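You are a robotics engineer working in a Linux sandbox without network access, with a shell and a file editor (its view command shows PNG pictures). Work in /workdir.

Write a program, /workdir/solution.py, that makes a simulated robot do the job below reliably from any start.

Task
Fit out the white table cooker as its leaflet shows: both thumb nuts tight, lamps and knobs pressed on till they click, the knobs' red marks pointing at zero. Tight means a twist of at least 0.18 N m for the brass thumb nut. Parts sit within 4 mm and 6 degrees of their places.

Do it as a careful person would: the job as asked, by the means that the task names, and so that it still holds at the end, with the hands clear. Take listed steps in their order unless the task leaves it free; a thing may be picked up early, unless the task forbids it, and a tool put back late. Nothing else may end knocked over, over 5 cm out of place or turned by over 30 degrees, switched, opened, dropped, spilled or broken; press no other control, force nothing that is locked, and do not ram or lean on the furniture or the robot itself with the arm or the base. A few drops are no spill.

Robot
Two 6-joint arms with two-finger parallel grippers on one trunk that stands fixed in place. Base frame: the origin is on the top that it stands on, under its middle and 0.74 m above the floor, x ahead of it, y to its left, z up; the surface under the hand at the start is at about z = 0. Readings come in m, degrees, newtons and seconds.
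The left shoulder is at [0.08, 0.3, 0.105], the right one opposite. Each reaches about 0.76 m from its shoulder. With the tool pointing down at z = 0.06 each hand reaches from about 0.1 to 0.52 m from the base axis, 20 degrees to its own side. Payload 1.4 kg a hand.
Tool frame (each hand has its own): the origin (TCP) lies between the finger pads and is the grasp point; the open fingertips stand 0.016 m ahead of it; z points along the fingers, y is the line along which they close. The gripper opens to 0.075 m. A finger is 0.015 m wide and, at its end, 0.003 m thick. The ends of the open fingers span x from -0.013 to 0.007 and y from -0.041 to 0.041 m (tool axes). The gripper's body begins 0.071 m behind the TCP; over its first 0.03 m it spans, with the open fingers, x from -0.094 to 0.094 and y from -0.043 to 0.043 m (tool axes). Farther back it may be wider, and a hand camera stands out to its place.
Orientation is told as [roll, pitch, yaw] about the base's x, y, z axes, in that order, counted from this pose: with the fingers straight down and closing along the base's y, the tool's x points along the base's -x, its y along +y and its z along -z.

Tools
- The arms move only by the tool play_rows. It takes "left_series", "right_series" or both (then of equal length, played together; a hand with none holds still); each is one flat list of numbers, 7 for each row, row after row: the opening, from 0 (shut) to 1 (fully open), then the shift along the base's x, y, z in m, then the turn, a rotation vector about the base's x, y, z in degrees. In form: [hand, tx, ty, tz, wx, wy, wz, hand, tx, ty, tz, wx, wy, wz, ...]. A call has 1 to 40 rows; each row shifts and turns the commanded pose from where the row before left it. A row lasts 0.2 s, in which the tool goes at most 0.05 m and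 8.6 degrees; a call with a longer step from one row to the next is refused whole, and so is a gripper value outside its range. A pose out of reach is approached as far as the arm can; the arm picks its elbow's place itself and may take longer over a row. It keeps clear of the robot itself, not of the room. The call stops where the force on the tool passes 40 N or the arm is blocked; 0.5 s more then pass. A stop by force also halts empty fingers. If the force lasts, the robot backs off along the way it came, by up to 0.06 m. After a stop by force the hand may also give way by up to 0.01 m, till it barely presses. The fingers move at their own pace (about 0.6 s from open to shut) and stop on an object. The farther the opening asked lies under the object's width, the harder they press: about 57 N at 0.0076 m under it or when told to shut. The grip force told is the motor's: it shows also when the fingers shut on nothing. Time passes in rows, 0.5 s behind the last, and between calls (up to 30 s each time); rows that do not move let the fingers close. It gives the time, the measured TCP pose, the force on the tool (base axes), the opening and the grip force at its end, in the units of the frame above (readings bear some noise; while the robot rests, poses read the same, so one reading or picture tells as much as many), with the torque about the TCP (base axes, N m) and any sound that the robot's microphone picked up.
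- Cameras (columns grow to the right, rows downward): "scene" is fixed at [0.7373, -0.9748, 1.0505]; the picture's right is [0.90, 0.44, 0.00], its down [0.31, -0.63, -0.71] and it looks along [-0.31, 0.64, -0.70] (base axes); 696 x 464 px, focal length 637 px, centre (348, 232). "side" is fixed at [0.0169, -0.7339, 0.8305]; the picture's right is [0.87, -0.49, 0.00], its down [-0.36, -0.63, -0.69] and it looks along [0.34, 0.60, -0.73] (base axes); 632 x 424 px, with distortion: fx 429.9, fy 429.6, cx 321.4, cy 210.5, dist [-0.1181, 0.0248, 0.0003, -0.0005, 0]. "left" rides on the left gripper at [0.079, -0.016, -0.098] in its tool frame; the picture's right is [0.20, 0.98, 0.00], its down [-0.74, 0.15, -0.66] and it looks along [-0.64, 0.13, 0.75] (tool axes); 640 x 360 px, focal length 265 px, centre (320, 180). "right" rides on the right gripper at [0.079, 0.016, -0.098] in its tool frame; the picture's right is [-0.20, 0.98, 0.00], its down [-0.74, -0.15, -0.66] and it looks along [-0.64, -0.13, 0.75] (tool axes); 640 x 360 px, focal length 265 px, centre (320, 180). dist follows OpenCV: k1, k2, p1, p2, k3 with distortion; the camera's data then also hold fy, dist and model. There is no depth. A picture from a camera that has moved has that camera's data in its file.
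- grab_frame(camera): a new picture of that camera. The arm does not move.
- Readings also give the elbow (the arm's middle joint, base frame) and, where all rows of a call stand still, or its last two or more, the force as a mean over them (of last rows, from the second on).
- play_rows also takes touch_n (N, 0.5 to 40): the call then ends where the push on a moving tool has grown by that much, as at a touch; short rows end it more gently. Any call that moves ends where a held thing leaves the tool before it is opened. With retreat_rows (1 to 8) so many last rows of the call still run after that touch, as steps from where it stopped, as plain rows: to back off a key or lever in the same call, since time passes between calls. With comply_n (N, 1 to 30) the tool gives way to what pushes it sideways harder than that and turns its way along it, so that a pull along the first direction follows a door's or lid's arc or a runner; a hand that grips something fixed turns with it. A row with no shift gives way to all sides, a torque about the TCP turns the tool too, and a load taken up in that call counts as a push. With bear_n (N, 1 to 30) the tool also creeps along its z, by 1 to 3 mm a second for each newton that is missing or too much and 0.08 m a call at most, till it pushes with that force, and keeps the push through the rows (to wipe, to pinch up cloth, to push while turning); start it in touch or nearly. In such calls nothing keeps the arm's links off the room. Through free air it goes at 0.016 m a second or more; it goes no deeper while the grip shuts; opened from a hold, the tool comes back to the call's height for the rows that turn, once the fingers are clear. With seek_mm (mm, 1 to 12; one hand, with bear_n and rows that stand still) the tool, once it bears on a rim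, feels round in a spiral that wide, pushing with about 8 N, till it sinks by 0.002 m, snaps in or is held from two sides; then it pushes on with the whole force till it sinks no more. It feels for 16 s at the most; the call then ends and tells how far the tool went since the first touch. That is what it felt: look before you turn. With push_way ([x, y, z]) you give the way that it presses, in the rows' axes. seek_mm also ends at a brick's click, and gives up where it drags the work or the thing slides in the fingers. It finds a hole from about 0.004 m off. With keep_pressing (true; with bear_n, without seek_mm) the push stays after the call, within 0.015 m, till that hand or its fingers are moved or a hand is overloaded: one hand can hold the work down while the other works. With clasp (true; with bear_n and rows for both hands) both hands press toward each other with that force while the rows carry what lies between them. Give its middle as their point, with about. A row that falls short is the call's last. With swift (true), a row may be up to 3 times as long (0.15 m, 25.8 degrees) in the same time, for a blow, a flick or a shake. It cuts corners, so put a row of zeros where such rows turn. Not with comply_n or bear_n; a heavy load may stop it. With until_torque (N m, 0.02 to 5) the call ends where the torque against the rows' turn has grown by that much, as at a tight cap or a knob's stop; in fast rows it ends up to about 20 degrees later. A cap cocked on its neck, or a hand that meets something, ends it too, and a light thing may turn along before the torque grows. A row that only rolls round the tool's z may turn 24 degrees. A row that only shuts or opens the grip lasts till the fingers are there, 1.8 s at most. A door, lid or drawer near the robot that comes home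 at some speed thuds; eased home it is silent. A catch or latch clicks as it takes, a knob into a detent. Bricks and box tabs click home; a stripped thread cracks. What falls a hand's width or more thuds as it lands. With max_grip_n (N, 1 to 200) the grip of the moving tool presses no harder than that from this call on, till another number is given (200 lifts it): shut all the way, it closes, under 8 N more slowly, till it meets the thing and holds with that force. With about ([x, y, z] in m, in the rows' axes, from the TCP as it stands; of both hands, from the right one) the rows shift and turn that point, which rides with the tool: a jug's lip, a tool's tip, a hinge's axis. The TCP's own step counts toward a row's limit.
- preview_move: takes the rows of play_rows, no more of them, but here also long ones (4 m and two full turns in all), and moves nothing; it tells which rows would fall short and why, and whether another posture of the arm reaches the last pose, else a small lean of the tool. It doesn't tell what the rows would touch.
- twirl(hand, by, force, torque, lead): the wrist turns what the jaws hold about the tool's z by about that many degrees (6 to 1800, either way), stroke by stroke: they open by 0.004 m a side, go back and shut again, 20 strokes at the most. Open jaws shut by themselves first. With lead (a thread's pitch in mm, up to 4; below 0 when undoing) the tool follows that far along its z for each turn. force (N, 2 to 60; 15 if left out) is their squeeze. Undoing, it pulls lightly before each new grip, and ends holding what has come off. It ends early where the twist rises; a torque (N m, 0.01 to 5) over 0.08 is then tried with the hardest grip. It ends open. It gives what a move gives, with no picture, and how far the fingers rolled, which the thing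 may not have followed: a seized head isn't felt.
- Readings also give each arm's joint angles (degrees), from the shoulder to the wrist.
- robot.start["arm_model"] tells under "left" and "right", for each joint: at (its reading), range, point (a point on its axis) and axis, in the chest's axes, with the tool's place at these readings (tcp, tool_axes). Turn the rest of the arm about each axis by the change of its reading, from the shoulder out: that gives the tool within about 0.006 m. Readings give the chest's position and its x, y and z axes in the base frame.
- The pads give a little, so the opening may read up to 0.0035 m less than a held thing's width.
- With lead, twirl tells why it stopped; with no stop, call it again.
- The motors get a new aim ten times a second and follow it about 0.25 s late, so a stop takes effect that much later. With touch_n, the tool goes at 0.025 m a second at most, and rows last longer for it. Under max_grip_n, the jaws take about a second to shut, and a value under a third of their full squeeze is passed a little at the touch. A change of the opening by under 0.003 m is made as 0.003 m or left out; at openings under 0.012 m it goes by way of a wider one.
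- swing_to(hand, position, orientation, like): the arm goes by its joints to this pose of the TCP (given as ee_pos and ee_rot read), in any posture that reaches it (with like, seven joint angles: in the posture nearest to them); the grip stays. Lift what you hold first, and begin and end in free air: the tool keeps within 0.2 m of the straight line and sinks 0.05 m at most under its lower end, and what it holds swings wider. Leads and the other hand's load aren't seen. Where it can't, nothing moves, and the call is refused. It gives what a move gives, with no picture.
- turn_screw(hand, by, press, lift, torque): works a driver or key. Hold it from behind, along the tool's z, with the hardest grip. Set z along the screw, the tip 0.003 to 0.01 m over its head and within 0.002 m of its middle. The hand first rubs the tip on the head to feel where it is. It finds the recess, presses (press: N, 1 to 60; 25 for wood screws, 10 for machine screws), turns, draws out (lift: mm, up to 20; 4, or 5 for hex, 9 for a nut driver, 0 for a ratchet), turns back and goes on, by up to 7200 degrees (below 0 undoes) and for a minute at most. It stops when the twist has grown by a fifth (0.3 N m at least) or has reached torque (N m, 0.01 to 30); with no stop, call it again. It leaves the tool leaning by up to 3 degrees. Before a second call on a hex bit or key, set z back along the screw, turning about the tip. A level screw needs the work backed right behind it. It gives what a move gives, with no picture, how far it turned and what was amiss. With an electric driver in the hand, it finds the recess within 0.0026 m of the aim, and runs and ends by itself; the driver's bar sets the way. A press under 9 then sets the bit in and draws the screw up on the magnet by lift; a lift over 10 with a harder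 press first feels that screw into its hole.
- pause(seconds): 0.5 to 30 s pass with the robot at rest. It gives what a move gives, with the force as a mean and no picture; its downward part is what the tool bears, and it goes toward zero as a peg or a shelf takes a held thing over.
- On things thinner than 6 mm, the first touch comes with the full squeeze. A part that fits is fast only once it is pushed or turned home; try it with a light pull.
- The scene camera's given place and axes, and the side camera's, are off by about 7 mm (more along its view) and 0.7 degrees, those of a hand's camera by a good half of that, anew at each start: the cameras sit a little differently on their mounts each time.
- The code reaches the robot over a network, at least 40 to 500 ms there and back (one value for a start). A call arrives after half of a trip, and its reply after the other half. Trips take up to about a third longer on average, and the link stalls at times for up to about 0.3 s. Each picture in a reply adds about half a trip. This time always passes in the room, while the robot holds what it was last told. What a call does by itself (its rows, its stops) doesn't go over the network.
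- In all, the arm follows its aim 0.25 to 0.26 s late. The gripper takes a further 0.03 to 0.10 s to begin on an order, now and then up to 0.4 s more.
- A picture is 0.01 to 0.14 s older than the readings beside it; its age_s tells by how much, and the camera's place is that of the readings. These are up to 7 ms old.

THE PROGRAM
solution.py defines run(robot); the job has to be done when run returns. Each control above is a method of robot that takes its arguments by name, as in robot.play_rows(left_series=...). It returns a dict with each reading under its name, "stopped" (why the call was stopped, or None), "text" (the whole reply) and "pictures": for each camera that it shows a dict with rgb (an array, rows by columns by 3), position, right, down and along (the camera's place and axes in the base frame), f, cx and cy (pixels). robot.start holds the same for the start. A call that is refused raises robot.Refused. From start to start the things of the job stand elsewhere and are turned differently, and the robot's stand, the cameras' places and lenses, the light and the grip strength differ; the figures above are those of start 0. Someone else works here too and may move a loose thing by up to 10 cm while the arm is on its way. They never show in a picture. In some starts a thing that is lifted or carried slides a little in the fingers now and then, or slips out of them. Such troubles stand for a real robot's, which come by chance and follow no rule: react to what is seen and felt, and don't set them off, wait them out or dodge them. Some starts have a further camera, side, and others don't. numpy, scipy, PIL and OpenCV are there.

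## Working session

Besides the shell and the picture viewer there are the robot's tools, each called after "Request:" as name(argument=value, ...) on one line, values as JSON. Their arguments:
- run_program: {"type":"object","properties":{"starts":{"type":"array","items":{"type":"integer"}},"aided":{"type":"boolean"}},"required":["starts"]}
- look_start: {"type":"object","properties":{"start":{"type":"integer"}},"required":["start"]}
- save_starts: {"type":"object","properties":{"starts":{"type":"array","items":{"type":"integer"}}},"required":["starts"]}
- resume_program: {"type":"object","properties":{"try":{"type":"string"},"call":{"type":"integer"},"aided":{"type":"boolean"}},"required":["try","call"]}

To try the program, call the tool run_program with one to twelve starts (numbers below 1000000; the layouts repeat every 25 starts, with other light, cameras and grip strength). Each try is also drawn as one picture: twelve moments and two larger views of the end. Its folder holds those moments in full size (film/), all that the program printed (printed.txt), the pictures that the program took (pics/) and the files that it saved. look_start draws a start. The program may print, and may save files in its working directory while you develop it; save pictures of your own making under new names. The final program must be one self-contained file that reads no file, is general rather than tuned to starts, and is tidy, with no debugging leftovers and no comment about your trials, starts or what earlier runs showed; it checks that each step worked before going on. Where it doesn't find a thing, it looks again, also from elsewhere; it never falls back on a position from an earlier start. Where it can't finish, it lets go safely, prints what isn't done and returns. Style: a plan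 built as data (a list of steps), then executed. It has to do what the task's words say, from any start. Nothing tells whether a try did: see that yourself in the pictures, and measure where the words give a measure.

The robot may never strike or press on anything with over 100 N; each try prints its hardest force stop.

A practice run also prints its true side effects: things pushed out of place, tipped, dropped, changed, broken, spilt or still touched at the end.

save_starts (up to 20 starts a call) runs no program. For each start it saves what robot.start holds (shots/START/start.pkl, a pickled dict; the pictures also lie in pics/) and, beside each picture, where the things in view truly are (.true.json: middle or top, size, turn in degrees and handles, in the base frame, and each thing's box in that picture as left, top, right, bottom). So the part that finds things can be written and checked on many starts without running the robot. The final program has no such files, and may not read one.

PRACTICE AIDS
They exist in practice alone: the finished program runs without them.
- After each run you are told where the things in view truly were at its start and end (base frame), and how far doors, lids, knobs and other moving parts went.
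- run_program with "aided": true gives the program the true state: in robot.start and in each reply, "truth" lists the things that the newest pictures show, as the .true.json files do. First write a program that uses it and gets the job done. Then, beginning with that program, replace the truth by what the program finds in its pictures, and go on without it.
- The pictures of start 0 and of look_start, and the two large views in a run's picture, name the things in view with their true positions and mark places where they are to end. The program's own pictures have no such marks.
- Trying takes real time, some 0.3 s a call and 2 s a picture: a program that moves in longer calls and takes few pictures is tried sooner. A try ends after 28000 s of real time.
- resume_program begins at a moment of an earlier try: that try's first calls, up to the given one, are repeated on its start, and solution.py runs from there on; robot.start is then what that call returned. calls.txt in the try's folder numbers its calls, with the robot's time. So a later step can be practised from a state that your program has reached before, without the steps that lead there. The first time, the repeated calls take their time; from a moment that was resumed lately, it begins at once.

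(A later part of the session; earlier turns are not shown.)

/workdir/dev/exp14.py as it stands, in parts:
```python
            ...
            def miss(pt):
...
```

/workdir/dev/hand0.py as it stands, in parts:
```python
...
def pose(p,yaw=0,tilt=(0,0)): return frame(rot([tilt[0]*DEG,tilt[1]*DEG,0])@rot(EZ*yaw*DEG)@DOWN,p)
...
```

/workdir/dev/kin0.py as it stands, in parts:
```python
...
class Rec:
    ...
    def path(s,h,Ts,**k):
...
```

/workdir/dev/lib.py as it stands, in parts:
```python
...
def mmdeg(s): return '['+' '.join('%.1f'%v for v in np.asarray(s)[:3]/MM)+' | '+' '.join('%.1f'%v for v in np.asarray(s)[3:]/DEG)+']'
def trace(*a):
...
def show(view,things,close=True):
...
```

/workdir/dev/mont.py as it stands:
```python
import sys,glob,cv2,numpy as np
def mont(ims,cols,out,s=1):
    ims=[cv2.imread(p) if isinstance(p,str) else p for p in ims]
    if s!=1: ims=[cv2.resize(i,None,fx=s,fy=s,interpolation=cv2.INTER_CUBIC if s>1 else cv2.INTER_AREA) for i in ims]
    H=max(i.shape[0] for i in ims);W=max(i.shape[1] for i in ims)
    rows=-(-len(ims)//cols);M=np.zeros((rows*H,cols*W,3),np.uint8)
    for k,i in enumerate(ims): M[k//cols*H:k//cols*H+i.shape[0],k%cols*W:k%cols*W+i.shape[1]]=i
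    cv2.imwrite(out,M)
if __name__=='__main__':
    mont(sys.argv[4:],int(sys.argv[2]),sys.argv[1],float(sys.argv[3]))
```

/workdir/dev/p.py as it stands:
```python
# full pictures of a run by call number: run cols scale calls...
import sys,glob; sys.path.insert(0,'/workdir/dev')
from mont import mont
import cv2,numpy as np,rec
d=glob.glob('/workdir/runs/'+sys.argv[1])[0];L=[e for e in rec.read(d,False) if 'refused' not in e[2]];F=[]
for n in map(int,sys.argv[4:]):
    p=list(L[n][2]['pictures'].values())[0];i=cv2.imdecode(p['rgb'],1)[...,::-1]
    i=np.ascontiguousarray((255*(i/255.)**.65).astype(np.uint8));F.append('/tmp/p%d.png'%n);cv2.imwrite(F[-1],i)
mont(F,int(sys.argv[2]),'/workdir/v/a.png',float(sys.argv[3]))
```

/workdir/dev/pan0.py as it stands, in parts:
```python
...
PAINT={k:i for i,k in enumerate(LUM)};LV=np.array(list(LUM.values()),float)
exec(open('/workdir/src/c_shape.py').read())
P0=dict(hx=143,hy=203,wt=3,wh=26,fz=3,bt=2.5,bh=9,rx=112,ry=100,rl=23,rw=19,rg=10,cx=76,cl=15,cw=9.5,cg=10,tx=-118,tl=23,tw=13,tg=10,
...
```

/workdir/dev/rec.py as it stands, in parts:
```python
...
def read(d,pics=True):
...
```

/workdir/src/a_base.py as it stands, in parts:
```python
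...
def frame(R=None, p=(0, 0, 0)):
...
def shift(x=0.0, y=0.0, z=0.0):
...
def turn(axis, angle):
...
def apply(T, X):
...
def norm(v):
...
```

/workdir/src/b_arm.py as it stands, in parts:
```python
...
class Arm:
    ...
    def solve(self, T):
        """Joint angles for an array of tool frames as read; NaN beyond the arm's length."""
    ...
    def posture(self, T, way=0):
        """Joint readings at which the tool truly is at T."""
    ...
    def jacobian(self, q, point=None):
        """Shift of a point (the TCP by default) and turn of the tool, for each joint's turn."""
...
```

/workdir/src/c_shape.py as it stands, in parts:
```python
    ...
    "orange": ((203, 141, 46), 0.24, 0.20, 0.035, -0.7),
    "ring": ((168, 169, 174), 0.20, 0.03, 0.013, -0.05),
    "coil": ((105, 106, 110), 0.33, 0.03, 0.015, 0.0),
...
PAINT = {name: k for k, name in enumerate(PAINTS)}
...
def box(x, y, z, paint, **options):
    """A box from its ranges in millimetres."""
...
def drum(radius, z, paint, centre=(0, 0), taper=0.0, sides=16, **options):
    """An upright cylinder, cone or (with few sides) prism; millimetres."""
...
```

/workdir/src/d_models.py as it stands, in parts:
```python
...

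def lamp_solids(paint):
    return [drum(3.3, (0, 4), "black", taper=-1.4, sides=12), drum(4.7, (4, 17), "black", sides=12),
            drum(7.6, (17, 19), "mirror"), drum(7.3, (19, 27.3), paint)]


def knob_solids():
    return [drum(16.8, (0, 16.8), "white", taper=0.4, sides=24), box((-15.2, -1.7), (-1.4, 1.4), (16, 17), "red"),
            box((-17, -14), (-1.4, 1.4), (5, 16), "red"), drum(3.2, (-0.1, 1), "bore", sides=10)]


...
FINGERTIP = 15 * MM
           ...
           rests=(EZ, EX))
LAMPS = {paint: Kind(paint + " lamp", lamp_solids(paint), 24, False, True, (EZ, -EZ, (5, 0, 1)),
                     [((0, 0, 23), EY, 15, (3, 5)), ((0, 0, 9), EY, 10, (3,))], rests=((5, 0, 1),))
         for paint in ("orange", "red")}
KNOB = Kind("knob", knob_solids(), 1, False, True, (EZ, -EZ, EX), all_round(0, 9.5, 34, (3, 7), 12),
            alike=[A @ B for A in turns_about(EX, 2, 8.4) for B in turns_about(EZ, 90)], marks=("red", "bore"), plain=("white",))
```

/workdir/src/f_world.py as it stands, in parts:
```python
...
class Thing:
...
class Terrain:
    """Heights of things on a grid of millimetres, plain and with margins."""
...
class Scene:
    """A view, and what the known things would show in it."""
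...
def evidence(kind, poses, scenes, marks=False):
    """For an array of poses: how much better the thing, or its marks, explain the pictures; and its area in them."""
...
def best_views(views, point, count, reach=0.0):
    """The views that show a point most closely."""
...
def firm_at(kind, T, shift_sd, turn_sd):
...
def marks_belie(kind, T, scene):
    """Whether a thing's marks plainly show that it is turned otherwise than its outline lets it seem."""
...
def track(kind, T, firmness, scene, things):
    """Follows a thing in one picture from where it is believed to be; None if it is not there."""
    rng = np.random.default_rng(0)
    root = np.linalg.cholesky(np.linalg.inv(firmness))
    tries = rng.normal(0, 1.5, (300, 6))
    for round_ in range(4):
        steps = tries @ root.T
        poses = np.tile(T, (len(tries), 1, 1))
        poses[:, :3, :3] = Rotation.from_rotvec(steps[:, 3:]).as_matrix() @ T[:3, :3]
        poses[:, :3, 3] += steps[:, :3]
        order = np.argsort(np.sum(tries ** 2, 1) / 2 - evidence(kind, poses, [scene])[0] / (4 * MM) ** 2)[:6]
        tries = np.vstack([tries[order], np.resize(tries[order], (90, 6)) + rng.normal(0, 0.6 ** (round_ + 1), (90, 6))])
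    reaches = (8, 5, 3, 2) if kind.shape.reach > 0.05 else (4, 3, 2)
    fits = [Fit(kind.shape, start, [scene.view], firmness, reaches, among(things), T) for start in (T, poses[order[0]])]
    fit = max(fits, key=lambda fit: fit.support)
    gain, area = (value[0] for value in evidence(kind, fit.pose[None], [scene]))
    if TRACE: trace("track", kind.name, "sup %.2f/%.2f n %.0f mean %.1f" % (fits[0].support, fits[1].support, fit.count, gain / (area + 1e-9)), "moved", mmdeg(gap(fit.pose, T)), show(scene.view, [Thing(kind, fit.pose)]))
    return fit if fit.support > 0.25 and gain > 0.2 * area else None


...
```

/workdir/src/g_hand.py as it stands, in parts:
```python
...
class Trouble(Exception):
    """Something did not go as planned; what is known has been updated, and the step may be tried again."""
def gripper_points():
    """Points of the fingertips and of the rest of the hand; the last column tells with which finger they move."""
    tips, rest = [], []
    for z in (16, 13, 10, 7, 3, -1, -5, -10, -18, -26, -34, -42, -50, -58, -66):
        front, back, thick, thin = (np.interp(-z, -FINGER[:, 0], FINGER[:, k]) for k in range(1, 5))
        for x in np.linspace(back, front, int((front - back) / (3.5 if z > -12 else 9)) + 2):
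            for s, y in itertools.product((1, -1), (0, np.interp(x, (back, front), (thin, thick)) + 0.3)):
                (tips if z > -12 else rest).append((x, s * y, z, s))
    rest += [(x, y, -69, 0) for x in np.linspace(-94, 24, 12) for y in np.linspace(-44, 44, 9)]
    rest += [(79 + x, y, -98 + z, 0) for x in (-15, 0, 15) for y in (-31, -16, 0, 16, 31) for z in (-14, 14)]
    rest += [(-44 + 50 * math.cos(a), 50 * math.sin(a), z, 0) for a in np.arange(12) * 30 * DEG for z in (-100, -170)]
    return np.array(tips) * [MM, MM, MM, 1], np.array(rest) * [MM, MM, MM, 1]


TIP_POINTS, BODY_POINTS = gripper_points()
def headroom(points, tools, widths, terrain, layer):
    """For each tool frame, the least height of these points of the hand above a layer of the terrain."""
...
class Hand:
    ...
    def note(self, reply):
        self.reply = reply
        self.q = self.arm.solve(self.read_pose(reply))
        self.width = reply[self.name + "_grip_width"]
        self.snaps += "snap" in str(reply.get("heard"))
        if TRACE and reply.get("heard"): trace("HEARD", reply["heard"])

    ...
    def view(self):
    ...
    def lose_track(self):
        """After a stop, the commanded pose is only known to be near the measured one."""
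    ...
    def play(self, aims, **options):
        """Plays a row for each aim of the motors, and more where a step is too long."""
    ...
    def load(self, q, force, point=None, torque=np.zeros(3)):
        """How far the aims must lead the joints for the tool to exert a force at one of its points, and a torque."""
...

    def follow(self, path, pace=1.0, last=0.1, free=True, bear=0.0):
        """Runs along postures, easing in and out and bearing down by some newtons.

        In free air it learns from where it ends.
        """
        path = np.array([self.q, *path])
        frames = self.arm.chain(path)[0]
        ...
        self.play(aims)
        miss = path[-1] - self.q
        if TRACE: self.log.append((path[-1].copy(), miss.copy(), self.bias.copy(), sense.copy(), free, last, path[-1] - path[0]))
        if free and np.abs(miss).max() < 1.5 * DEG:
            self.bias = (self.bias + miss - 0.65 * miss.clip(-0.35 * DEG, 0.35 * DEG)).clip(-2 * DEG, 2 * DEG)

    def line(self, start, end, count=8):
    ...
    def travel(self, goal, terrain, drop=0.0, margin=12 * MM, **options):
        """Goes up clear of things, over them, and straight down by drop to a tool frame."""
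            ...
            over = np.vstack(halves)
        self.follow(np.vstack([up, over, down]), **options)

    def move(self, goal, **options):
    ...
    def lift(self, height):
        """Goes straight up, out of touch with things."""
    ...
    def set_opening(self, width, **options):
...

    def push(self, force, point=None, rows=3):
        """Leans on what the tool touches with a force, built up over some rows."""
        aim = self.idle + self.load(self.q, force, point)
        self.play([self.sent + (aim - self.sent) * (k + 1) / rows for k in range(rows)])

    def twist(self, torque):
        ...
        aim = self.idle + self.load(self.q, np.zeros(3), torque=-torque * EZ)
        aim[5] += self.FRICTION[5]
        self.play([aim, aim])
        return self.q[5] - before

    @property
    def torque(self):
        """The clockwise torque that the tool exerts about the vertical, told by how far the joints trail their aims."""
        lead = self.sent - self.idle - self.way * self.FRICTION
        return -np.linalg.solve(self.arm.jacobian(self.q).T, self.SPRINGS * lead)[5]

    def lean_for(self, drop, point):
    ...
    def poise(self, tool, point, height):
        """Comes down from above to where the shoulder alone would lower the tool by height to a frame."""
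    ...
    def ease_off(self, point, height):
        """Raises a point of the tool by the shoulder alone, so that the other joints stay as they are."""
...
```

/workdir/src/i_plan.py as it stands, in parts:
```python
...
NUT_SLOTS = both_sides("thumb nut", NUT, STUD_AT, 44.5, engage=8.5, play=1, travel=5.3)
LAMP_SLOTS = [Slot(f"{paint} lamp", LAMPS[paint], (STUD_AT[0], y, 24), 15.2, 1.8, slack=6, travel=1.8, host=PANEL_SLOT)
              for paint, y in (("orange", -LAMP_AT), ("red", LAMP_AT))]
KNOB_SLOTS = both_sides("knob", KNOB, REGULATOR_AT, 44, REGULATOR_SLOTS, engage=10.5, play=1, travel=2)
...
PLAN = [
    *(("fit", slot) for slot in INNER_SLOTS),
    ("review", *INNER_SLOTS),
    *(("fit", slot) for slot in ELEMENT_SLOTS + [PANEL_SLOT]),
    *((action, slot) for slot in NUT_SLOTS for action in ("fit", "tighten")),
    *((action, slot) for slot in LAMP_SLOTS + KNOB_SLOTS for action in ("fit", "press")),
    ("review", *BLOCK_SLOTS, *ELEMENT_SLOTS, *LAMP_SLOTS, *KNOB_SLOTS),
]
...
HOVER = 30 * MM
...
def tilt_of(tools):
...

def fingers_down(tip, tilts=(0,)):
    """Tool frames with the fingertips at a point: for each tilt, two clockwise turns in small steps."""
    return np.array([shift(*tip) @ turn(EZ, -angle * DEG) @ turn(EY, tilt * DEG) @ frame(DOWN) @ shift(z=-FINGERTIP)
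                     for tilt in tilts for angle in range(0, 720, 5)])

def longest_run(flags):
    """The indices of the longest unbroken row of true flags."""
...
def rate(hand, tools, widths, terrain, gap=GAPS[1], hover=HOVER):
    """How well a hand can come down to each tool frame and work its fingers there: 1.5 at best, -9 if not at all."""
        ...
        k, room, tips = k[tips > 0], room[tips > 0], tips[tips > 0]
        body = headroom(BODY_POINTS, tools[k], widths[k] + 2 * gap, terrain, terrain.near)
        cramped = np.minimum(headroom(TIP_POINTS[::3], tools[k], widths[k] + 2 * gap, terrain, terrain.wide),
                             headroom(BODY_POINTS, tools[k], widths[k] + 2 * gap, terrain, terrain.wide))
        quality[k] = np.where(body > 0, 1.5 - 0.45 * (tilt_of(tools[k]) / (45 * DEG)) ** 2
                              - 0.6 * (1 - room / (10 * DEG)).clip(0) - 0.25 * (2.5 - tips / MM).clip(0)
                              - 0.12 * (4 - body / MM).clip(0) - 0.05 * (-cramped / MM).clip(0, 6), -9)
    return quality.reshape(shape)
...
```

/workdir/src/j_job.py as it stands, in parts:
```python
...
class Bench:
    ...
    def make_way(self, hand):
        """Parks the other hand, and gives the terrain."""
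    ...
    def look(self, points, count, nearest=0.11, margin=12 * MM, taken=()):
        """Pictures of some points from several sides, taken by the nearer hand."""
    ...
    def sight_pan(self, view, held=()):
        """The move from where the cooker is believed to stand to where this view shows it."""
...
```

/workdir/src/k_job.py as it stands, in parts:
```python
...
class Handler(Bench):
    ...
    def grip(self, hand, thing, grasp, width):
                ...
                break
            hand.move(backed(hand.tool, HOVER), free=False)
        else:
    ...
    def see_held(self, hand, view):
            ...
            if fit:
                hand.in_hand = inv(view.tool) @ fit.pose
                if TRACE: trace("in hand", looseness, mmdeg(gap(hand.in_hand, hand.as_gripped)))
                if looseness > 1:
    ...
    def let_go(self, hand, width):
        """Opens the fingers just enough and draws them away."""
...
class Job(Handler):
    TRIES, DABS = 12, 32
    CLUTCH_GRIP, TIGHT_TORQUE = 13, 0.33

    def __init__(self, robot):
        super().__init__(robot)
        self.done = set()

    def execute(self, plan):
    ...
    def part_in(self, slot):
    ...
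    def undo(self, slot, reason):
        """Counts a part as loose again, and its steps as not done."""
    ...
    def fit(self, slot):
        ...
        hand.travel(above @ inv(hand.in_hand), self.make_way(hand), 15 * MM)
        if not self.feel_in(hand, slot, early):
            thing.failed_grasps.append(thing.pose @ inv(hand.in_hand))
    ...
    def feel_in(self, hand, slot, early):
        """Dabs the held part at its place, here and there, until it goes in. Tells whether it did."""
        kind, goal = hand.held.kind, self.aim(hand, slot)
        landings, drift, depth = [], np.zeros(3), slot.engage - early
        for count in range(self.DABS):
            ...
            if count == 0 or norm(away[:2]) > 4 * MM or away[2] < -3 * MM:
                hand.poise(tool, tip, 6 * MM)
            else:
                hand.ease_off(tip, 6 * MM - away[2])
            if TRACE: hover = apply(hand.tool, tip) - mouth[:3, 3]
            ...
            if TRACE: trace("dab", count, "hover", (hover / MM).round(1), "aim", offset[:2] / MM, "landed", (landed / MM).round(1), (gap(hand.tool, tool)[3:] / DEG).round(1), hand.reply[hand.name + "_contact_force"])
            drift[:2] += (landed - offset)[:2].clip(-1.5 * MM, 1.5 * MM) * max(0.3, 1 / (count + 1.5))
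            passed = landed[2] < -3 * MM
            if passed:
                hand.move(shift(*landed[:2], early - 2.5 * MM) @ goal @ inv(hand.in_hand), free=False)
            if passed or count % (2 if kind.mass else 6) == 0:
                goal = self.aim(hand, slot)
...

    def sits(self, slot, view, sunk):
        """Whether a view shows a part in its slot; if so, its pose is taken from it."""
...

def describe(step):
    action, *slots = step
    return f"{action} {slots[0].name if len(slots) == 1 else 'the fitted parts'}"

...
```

```bash
cd /workdir; cp -r src /tmp/src_backup_3; python3 - <<'E'
import re
def sub(f,a,b,n=1):
    s=open('src/'+f).read(); assert s.count(a)>=1,(f,a); assert n==0 or s.count(a)==n,(f,a,s.count(a)); open('src/'+f,'w').write(s.replace(a,b))
# paints
sub('c_shape.py','''    "ring": (''','''    "amber": ((125, 78, 14), 0.36, 0.30, 0.07, -0.1),
    "ruby": ((115, 38, 26), 0.34, 0.20, 0.08, -0.2),
    "ring": (''')
sub('d_models.py','def lamp_solids(paint):','def lamp_solids(paint, side):')
sub('d_models.py','drum(7.3, (19, 27.3), paint)]','drum(7.3, (19, 27.3), side, top=paint)]')
sub('d_models.py','lamp_solids(paint), 24','lamp_solids(paint, side), 24')
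sub('d_models.py','''for paint in ("orange", "red")}''','''for paint, side in (("orange", "amber"), ("red", "ruby"))}''')
sub('d_models.py','box((-15.2, -1.7), (-1.4, 1.4), (16, 17), "red")','box((-16, -1.7), (-1.4, 1.4), (16, 17), "red")')
# track
sub('f_world.py','''        order = np.argsort(np.sum(tries ** 2, 1) / 2 - evidence(kind, poses, [scene])[0] / (4 * MM) ** 2)[:6]
''','''        gain = sum(evidence(kind, poses, [scene], marks)[0] for marks in {False, kind is KNOB})
        order = np.argsort(np.sum(tries ** 2, 1) / 2 - gain / (4 * MM) ** 2)[:6]
''')
sub('f_world.py','''    fit = max(fits, key=lambda fit: fit.support)
    gain, area = (value[0] for value in evidence(kind, fit.pose[None], [scene]))
    if TRACE: trace("track", kind.name, "sup %.2f/%.2f n %.0f mean %.1f" % (fits[0].support, fits[1].support, fit.count, gain / (area + 1e-9)), "moved", mmdeg(gap(fit.pose, T)), show(scene.view, [Thing(kind, fit.pose)]))
    return fit if fit.support > 0.25 and gain > 0.2 * area else None
''','''    for fit in fits:
        gain, area = evidence(kind, fit.pose[None], [scene])
        fit.likeness, step = gain[0] / (area[0] + 1e-9), gap(fit.pose, T)
        fit.merit = fit.support + 0.1 * fit.likeness - 0.01 * step @ firmness @ step
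    fit = max(fits, key=lambda fit: fit.merit)
    if TRACE: trace("track", kind.name, "sup %.2f/%.2f n %.0f mean %.1f merit %.2f" % (fits[0].support, fits[1].support, fit.count, fit.likeness, fit.merit), "moved", mmdeg(gap(fit.pose, T)), show(scene.view, [Thing(kind, fit.pose)]))
    return fit if fit.support > 0.25 and fit.likeness > 0.2 else None
''')
# collision points
sub('g_hand.py','''    for z in (16, 13, 10, 7, 3, -1, -5, -10, -18, -26, -34, -42, -50, -58, -66):''','''    for z in (16, 13, 10, 7, 3, -1, -5, -10, -15, -20, -27, -34, -42, -50, -58, -66):''')
sub('g_hand.py','(3.5 if z > -12 else 9)','(3.8 if z > -22 else 9)')
sub('g_hand.py','(tips if z > -12 else rest)','(tips if z > -22 else rest)')
sub('i_plan.py','''        body = headroom(BODY_POINTS, tools[k], widths[k] + 2 * gap, terrain, terrain.near)
        cramped = np.minimum(headroom(TIP_POINTS[::3], tools[k], widths[k] + 2 * gap, terrain, terrain.wide),
                             headroom(BODY_POINTS, tools[k], widths[k] + 2 * gap, terrain, terrain.wide))
''','''        body, cramped = (headroom(points, tools[k], widths[k] + 2 * gap, terrain, terrain.wide)
                         for points in (BODY_POINTS, TIP_POINTS[::3]))
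''')
sub('i_plan.py','- 0.12 * (4 - body / MM).clip(0)','- 0.1 * (5 - body / MM).clip(0)')
sub('i_plan.py','''    return np.array([shift(*tip) @ turn(EZ, -angle * DEG) @ turn(EY, tilt * DEG) @ frame(DOWN) @ shift(z=-FINGERTIP)
                     for tilt in tilts for angle in range(0, 720, 5)])''','''    return np.array([[shift(*tip) @ turn(EZ, -angle * DEG) @ turn(EY, tilt * DEG) @ frame(DOWN) @ shift(z=-FINGERTIP)
                      for angle in range(0, 720, 5)] for tilt in tilts])''')
sub('i_plan.py','def fingers_down(tip, tilts=(0,)):','def fingers_down(tip, tilts):')
# hand
sub('g_hand.py','''        self.snaps += "snap" in str(reply.get("heard"))
''','''        self.torque = reply[self.name + "_moment"][2]
        self.snaps += str(reply.get("heard")).count("snap") - str(reply.get("heard")).count("pop")
''')
sub('g_hand.py','''    def follow(self, path, pace=1.0, last=0.1, free=True, bear=0.0):
        """Runs along postures, easing in and out and bearing down by some newtons.

        In free air it learns from where it ends.
        """''','''    def follow(self, path, pace=1.0, last=0.1, heed=1.2 * DEG, bear=0.0):
        """Runs along postures, easing in and out and bearing down by some newtons.

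        It learns from where it ends, unless a joint misses by more than heed, which is put down to a touch.
        """''')
sub('g_hand.py','''        if TRACE: self.log.append((path[-1].copy(), miss.copy(), self.bias.copy(), sense.copy(), free, last, path[-1] - path[0]))
        if free and np.abs(miss).max() < 1.5 * DEG:
            self.bias = (self.bias + miss - 0.65 * miss.clip(-0.35 * DEG, 0.35 * DEG)).clip(-2 * DEG, 2 * DEG)
''','''        if TRACE: self.log.append((path[-1].copy(), miss.copy(), self.bias.copy(), sense.copy(), heed, last, path[-1] - path[0]))
        if np.abs(miss).max() < heed:
            self.bias = self.bias + miss - 0.65 * miss.clip(-0.35 * DEG, 0.35 * DEG)
        if np.abs(self.bias).max() > 2.5 * DEG:
            if TRACE: trace("BIAS RESET", self.bias / DEG)
            self.bias = np.zeros(6)
            self.lose_track()
''')
sub('g_hand.py','self.follow(np.vstack([up, over, down]), **options)','self.follow(np.vstack([up, over, down]), heed=math.inf, **options)')
for f in ('g_hand.py','k_job.py'): sub(f,'free=False','heed=0',0)
sub('g_hand.py','''    def push(self, force, point=None, rows=3):
        """Leans on what the tool touches with a force, built up over some rows."""
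        aim = self.idle + self.load(self.q, force, point)
        self.play([self.sent + (aim - self.sent) * (k + 1) / rows for k in range(rows)])
''','''    def push(self, force, rocking=0.0):
        """Builds up a downward force on the fingertips, and then lets a sideways one go twice round."""
        aim = self.idle + self.load(self.q, -force * EZ, FINGERTIP * EZ)
        ways = [rot(EZ * angle * DEG) @ EX for angle in range(0, 720, 30)] if rocking else []
        self.play([self.sent + (aim - self.sent) * share for share in (1 / 3, 2 / 3, 1)]
                  + [aim + self.load(self.q, rocking * way, FINGERTIP * EZ) for way in ways] + [aim])
''')
sub('g_hand.py','''        aim[5] += self.FRICTION[5]
        self.play([aim, aim])
        return self.q[5] - before

    @property
    def torque(self):
        """The clockwise torque that the tool exerts about the vertical, told by how far the joints trail their aims."""
        lead = self.sent - self.idle - self.way * self.FRICTION
        return -np.linalg.solve(self.arm.jacobian(self.q).T, self.SPRINGS * lead)[5]
''','''        aim[5] -= self.FRICTION[5]
        self.play([aim, aim])
        return before - self.q[5]
''')
# feel_in
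sub('k_job.py','''                hand.poise(tool, tip, 6 * MM)
            else:
                hand.ease_off(tip, 6 * MM - away[2])''','''                hand.poise(tool, tip, 8 * MM)
            else:
                hand.ease_off(tip, max(8 * MM - away[2], 4 * MM))''')
sub('k_job.py','''            drift[:2] += (landed - offset)[:2].clip(-1.5 * MM, 1.5 * MM) * max(0.3, 1 / (count + 1.5))
            passed = landed[2] < -3 * MM
            if passed:
                hand.move(shift(*landed[:2], early - 2.5 * MM) @ goal @ inv(hand.in_hand), heed=0)
''','''            passed, blocked = landed[2] < -3 * MM, blocked + (landed[2] > 5.5 * MM)
            if passed:
                hand.move(shift(*landed[:2], early - 2.5 * MM) @ goal @ inv(hand.in_hand), heed=0)
            elif blocked > 4:
                break
            else:
                drift[:2] += (landed - offset)[:2].clip(-1.5 * MM, 1.5 * MM) * max(0.3, 1 / (count + 1.5))
''')
sub('k_job.py','landings, drift, depth = [], np.zeros(3), slot.engage - early','landings, drift, blocked, depth = [], np.zeros(3), 0, slot.engage - early')
sub('k_job.py','''            if fit:
                hand.in_hand = inv(view.tool) @ fit.pose''','''            if fit and (looseness == 1 or fit.merit > 0.5 and fit.count > 20):
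                hand.in_hand = inv(view.tool) @ fit.pose''')
s=open('src/k_job.py').read()
a=s.index('    def sits(self');b=s.index('\n\ndef describe')
s=s[:a]+'''    def offset_in(self, slot, view, sunk):
        """How far from its place a view shows a fitted part; None if it does not show it there."""
        thing, seen = self.part_in(slot), self.sight_pan(view)
        others, goal = self.others(thing), seen @ shift(z=-sunk) @ self.goal(slot)
        spread = np.array([0.8, 0.8, 2] if slot.travel else [3, 3, 0.2]) * MM
        twist = (12 if thing.kind is KNOB else 4) * DEG
        scene = Scene(view, others)
        fit = track(thing.kind, goal, firm_at(thing.kind, goal, spread, [0.3 * DEG, 0.3 * DEG, twist]), scene, others)
        if TRACE: trace("CHECK", slot.name, fit and mmdeg(gap(fit.pose, goal)))
        if not fit or marks_belie(thing.kind, fit.pose, scene):
            return None
        off = gap(fit.pose, goal)
        if norm(off[:2]) > 3 * MM or abs(off[2]) > 4 * MM or abs(off[5]) > 5 * DEG and not (thing.kind.spins or slot.host):
            return None
        thing.pose = inv(seen) @ fit.pose
        return off

    def confirm(self, slot, views, sunk=0.0):
        """Makes sure that a part sits in its slot, from these views or else from closer ones. Gives its offset."""
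        points = apply(self.goal(slot), slot.kind.feet[::12] * [1, 1, 0] + slot.kind.height * EZ)
        for _ in range(2):
            offsets = [off for off in (self.offset_in(slot, view, sunk) for view in views) if off is not None]
            if offsets:
                return np.median(offsets, 0)
            views = self.look(points, 3, max(0.11, slot.kind.shape.reach))
        self.undo(slot, "does not sit in its place")

    def review(self, *slots):
        """Looks the fitted parts over once more."""
        for on_the_left in (False, True):
            own = [slot for slot in slots if (slot.place[1, 3] > 0) == on_the_left]
            views = self.look(np.array([apply(self.goal(slot), slot.kind.height * EZ) for slot in own]), 3, 0.14)
            for slot in own:
                self.confirm(slot, best_views(views, self.goal(slot)[:3, 3], 3, slot.kind.shape.reach), slot.travel)

    def press(self, slot):
        """Presses a part home with the shut fingertips, harder and harder and rocking it, until it snaps in."""
        thing = self.part_in(slot)
        tools = fingers_down(apply(thing.pose, slot.kind.height * EZ), (0, -15, 15)).reshape(-1, 4, 4)
        terrain = Terrain(self.others(thing))
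        quality = np.array([rate(hand, shift(z=-4 * MM) @ tools, 0, terrain, 0) - 0.4 * hand.arm.posture(tools)[:, 1]
                            for hand in self.hands])
        side, k = np.unravel_index(np.nanargmax(quality), quality.shape)
        hand = self.hands[side]
        for attempt in range(2):
            hand.opening = 0.0
            hand.travel(shift(z=20 * MM) @ tools[k], self.make_way(hand), 10 * MM)
            tool = self.sight_pan(hand.view()) @ tools[k]
            hand.move(shift(z=-2 * MM) @ tool, heed=0)
            for force, rocking in self.PUSHES:
                hand.push(force, rocking)
                if TRACE: trace("push", force, rocking, mmdeg(gap(hand.tool, tool)), hand.reply[hand.name + "_contact_force"])
                if self.snaps > self.snaps_before:
                    break
            hand.push(1)
            hand.lift(HOVER)
            snapped = self.snaps > self.snaps_before
            self.confirm(slot, [hand.view()], slot.travel * snapped)
            if snapped:
                return
        self.undo(slot, "does not snap in")

    def straddle(self, slot, tip, share):
        """Lowers open fingers round a fitted round part, at some share of the longest stroke that turns it clockwise.

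        Gives the hand and the postures of that stroke.
        """
        terrain, width = Terrain(self.others(self.part_in(slot))), slot.kind.widths[0]
        strokes = [(hand, tools[longest_run(rate(hand, tools, width, terrain, self.WIDE / 2, 10 * MM) > 0)])
                   for hand in self.hands for tools in fingers_down(tip, (0, -8, -16))]
        hand, tools = max(strokes, key=lambda stroke: len(stroke[1]) - 15 * tilt_of(stroke[1][:1]).sum())
        first = int(share * len(tools))
        hand.opening = (width + self.WIDE) / hand.FULL_WIDTH
        hand.travel(shift(z=25 * MM) @ tools[first], self.make_way(hand), 10 * MM)
        tools = self.sight_pan(hand.view()) @ tools
        hand.move(tools[first])
        if TRACE: trace("straddle", hand.name, len(tools) * 5, "tilt %.0f" % (tilt_of(tools[0]) / DEG), mmdeg(gap(hand.tool, tools[first])))
        return hand, hand.arm.posture(tools, hand.way)

    def clasp(self, hand, slot, force):
        hand.set_opening(0, max_grip_n=force)
        if abs(hand.width - slot.kind.widths[0]) > 4 * MM:
            self.let_go(hand, slot.kind.widths[0])
            self.undo(slot, "is not between the fingers")

    def point(self, slot):
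        """Turns a knob until its red mark points at zero."""
        for _ in range(5):
            off = self.confirm(slot, [], slot.travel * (("press", slot) in self.done))[5]
            if TRACE: trace("MARK OFF %.1f" % (off / DEG))
            if abs(off) < 2 * DEG:
                return
            axis = self.part_in(slot).pose[:3, 3]
            hand, _ = self.straddle(slot, axis + 6 * MM * EZ, 0.5)
            self.clasp(hand, slot, 15)
            about = shift(*apply(hand.tool, (FINGERTIP - 4 * MM) * EZ))
            before = hand.tool
            hand.move(about @ turn(EZ, -off) @ inv(about) @ hand.tool, heed=0)
            if TRACE: trace("turned", mmdeg(gap(hand.tool, before)), hand.torque)
            self.let_go(hand, hand.width + 4 * MM)
        self.undo(slot, "does not point at zero")

    def tighten(self, slot):
        """Runs a nut down with a grip so light that it slips once the nut is seated, then twists it tight."""
        hand, stroke = self.straddle(slot, apply(self.goal(slot), (6 * MM - slot.travel) * EZ), 0)
        width = slot.kind.widths[0]
        for count in range(int(3600 * DEG / np.ptp(stroke[:, 5])) + 1):
            self.clasp(hand, slot, self.CLUTCH_GRIP)
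            hand.follow(stroke, 1.25, heed=0, bear=2)
            seated = hand.torque > 0.13
            if TRACE: trace("stroke", count, hand.reply[hand.name + "_moment"], hand.reply[hand.name + "_contact_force"], "grip", hand.reply[hand.name + "_grip_force"], mmdeg(gap(hand.tool, hand.arm.tool(stroke[-1], hand.way))))
            hand.set_opening(width + self.WIDE)
            hand.follow(stroke[::-1], 1.25)
            if seated:
                break
        self.clasp(hand, slot, 200)
        gains = collections.deque(maxlen=3)
        while hand.q[5] > stroke[-1, 5] and (len(gains) < 3 or sum(gains) > 0.6 * DEG):
            gains.append(hand.twist(self.TIGHT_TORQUE))
            if TRACE: trace("twist %.2f" % (gains[-1] / DEG), hand.reply[hand.name + "_moment"], hand.reply[hand.name + "_contact_force"])
        tight = hand.torque > 0.8 * self.TIGHT_TORQUE and sum(gains) < 0.6 * DEG
        hand.play([hand.idle])
        self.let_go(hand, width + 7 * MM)
        if not tight:
            raise Trouble("the nut still turns")
        if self.confirm(slot, [], slot.travel)[2] > 2 * MM:
            raise Trouble("the nut is not down on the panel")
'''+s[b:]
s=s.replace('''    CLUTCH_GRIP, TIGHT_TORQUE = 13, 0.33
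''','''    CLUTCH_GRIP, TIGHT_TORQUE, WIDE = 13, 0.33, 14 * MM
    PUSHES = (8, 0), (14, 0), (19, 0), (23, 0), (15, 3), (20, 5), (27, 0), (25, 6)
''').replace('''        self.done = set()
''','''        self.done, self.snaps_before = set(), 0

    @property
    def snaps(self):
        return sum(hand.snaps for hand in self.hands)
''').replace('''        if not self.feel_in(hand, slot, early):''','''        self.snaps_before = self.snaps
        if not self.feel_in(hand, slot, early):''')
open('src/k_job.py','w').write(s)
sub('i_plan.py','''    *((action, slot) for slot in LAMP_SLOTS + KNOB_SLOTS for action in ("fit", "press")),
''','''    *((action, slot) for slot in LAMP_SLOTS for action in ("fit", "press")),
    *((action, slot) for slot in KNOB_SLOTS for action in ("fit", "press", "point")),
''')
E
cat > dev/x2.py <<'E'
# after the plan: how much more the last tightened nut takes
if ('tighten',NUT_SLOTS[0]) in job.done:
    slot=NUT_SLOTS[0]
    hand,stroke=job.straddle(slot,apply(job.goal(slot),(6*MM-slot.travel)*EZ),0);job.clasp(hand,slot,200)
    for M in (.15,.25,.33,.45,.6,.8,1.0):
        g=[hand.twist(M)/DEG for k in range(8)];trace('EXTRA',M,np.round(g,2),hand.reply[hand.name+'_moment'])
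    hand.play([hand.idle]);job.let_go(hand,.033)
E
cat > dev/cfg.json <<'E'
{"cap":1100,"steps":{"76":[8,9,13,22,23,24,25,26,27],"81":[13,14,15,16,17],"82":[8,9,13,22,23,24,25,26,27],"83":[13,18,19,20,21],"88":[13,14,15,18,19,20,21],"89":[13,14,15,16,17,18,19,20,21],"87":[8,9,13,18,19,22,23,24]},"extra":"dev/x2.py"}
E
export OMP_NUM_THREADS=1; python3 -c "
import sys; sys.path.insert(0,'dev')
from lib import *
for i,s in enumerate(PLAN): print(i,describe(s),end='; ')
print(len(TIP_POINTS),len(BODY_POINTS),SURE[PAINT['amber'],[PAINT[n] for n in ('orange','board','table','panel','finger','edge')]],SURE[PAINT['ruby'],[PAINT[n] for n in ('red','board','table','panel','finger','edge')]])"; grep -n "'blocked'\|blocked" src/k_job.py
```

```text
0 fit spring 1; 1 fit spring 2; 2 fit spring 3; 3 fit spring 4; 4 fit spring 5; 5 fit spring 6; 6 fit capacitor; 7 fit terminal block; 8 fit right regulator; 9 fit left regulator; 10 review the fitted parts; 11 fit right element; 12 fit left element; 13 fit control panel; 14 fit right thumb nut; 15 tighten right thumb nut; 16 fit left thumb nut; 17 tighten left thumb nut; 18 fit orange lamp; 19 press orange lamp; 20 fit red lamp; 21 press red lamp; 22 fit right knob; 23 press right knob; 24 point right knob; 25 fit left knob; 26 press left knob; 27 point left knob; 28 review the fitted parts; 304 374 [1.521 2.657 2.797 3.249 2.962 2.172] [1.136 2.952 3.119 3.528 3.29  2.653]
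234:        landings, drift, blocked, depth = [], np.zeros(3), 0, slot.engage - early
249:            passed, blocked = landed[2] < -3 * MM, blocked + (landed[2] > 5.5 * MM)
252:            elif blocked > 4:
```

```bash
cd /workdir; cat > dev/sub.py <<'E'
def sub(f,a,b,n=1):
    s=open('/workdir/src/'+f).read(); assert s.count(a)>=1,(f,a); assert n==0 or s.count(a)==n,(f,a,s.count(a)); open('/workdir/src/'+f,'w').write(s.replace(a,b))
E
python3 - <<'E'
import sys; sys.path.insert(0,'dev')
from sub import sub
sub('k_job.py','''        for _ in range(2):
            offsets = [off for off in (self.offset_in(slot, view, sunk) for view in views) if off is not None]
            if offsets:
                return np.median(offsets, 0)
            views = self.look(points, 3, max(0.11, slot.kind.shape.reach))
''','''        for closer in (False, True):
            views = self.look(points, 3, max(0.11, slot.kind.shape.reach)) if closer else views
            offsets = [off for off in (self.offset_in(slot, view, sunk) for view in views) if off is not None]
            if offsets:
                return np.median(offsets, 0)
''')
E
rm -f dev/STOP
```

```text
(no output)
```

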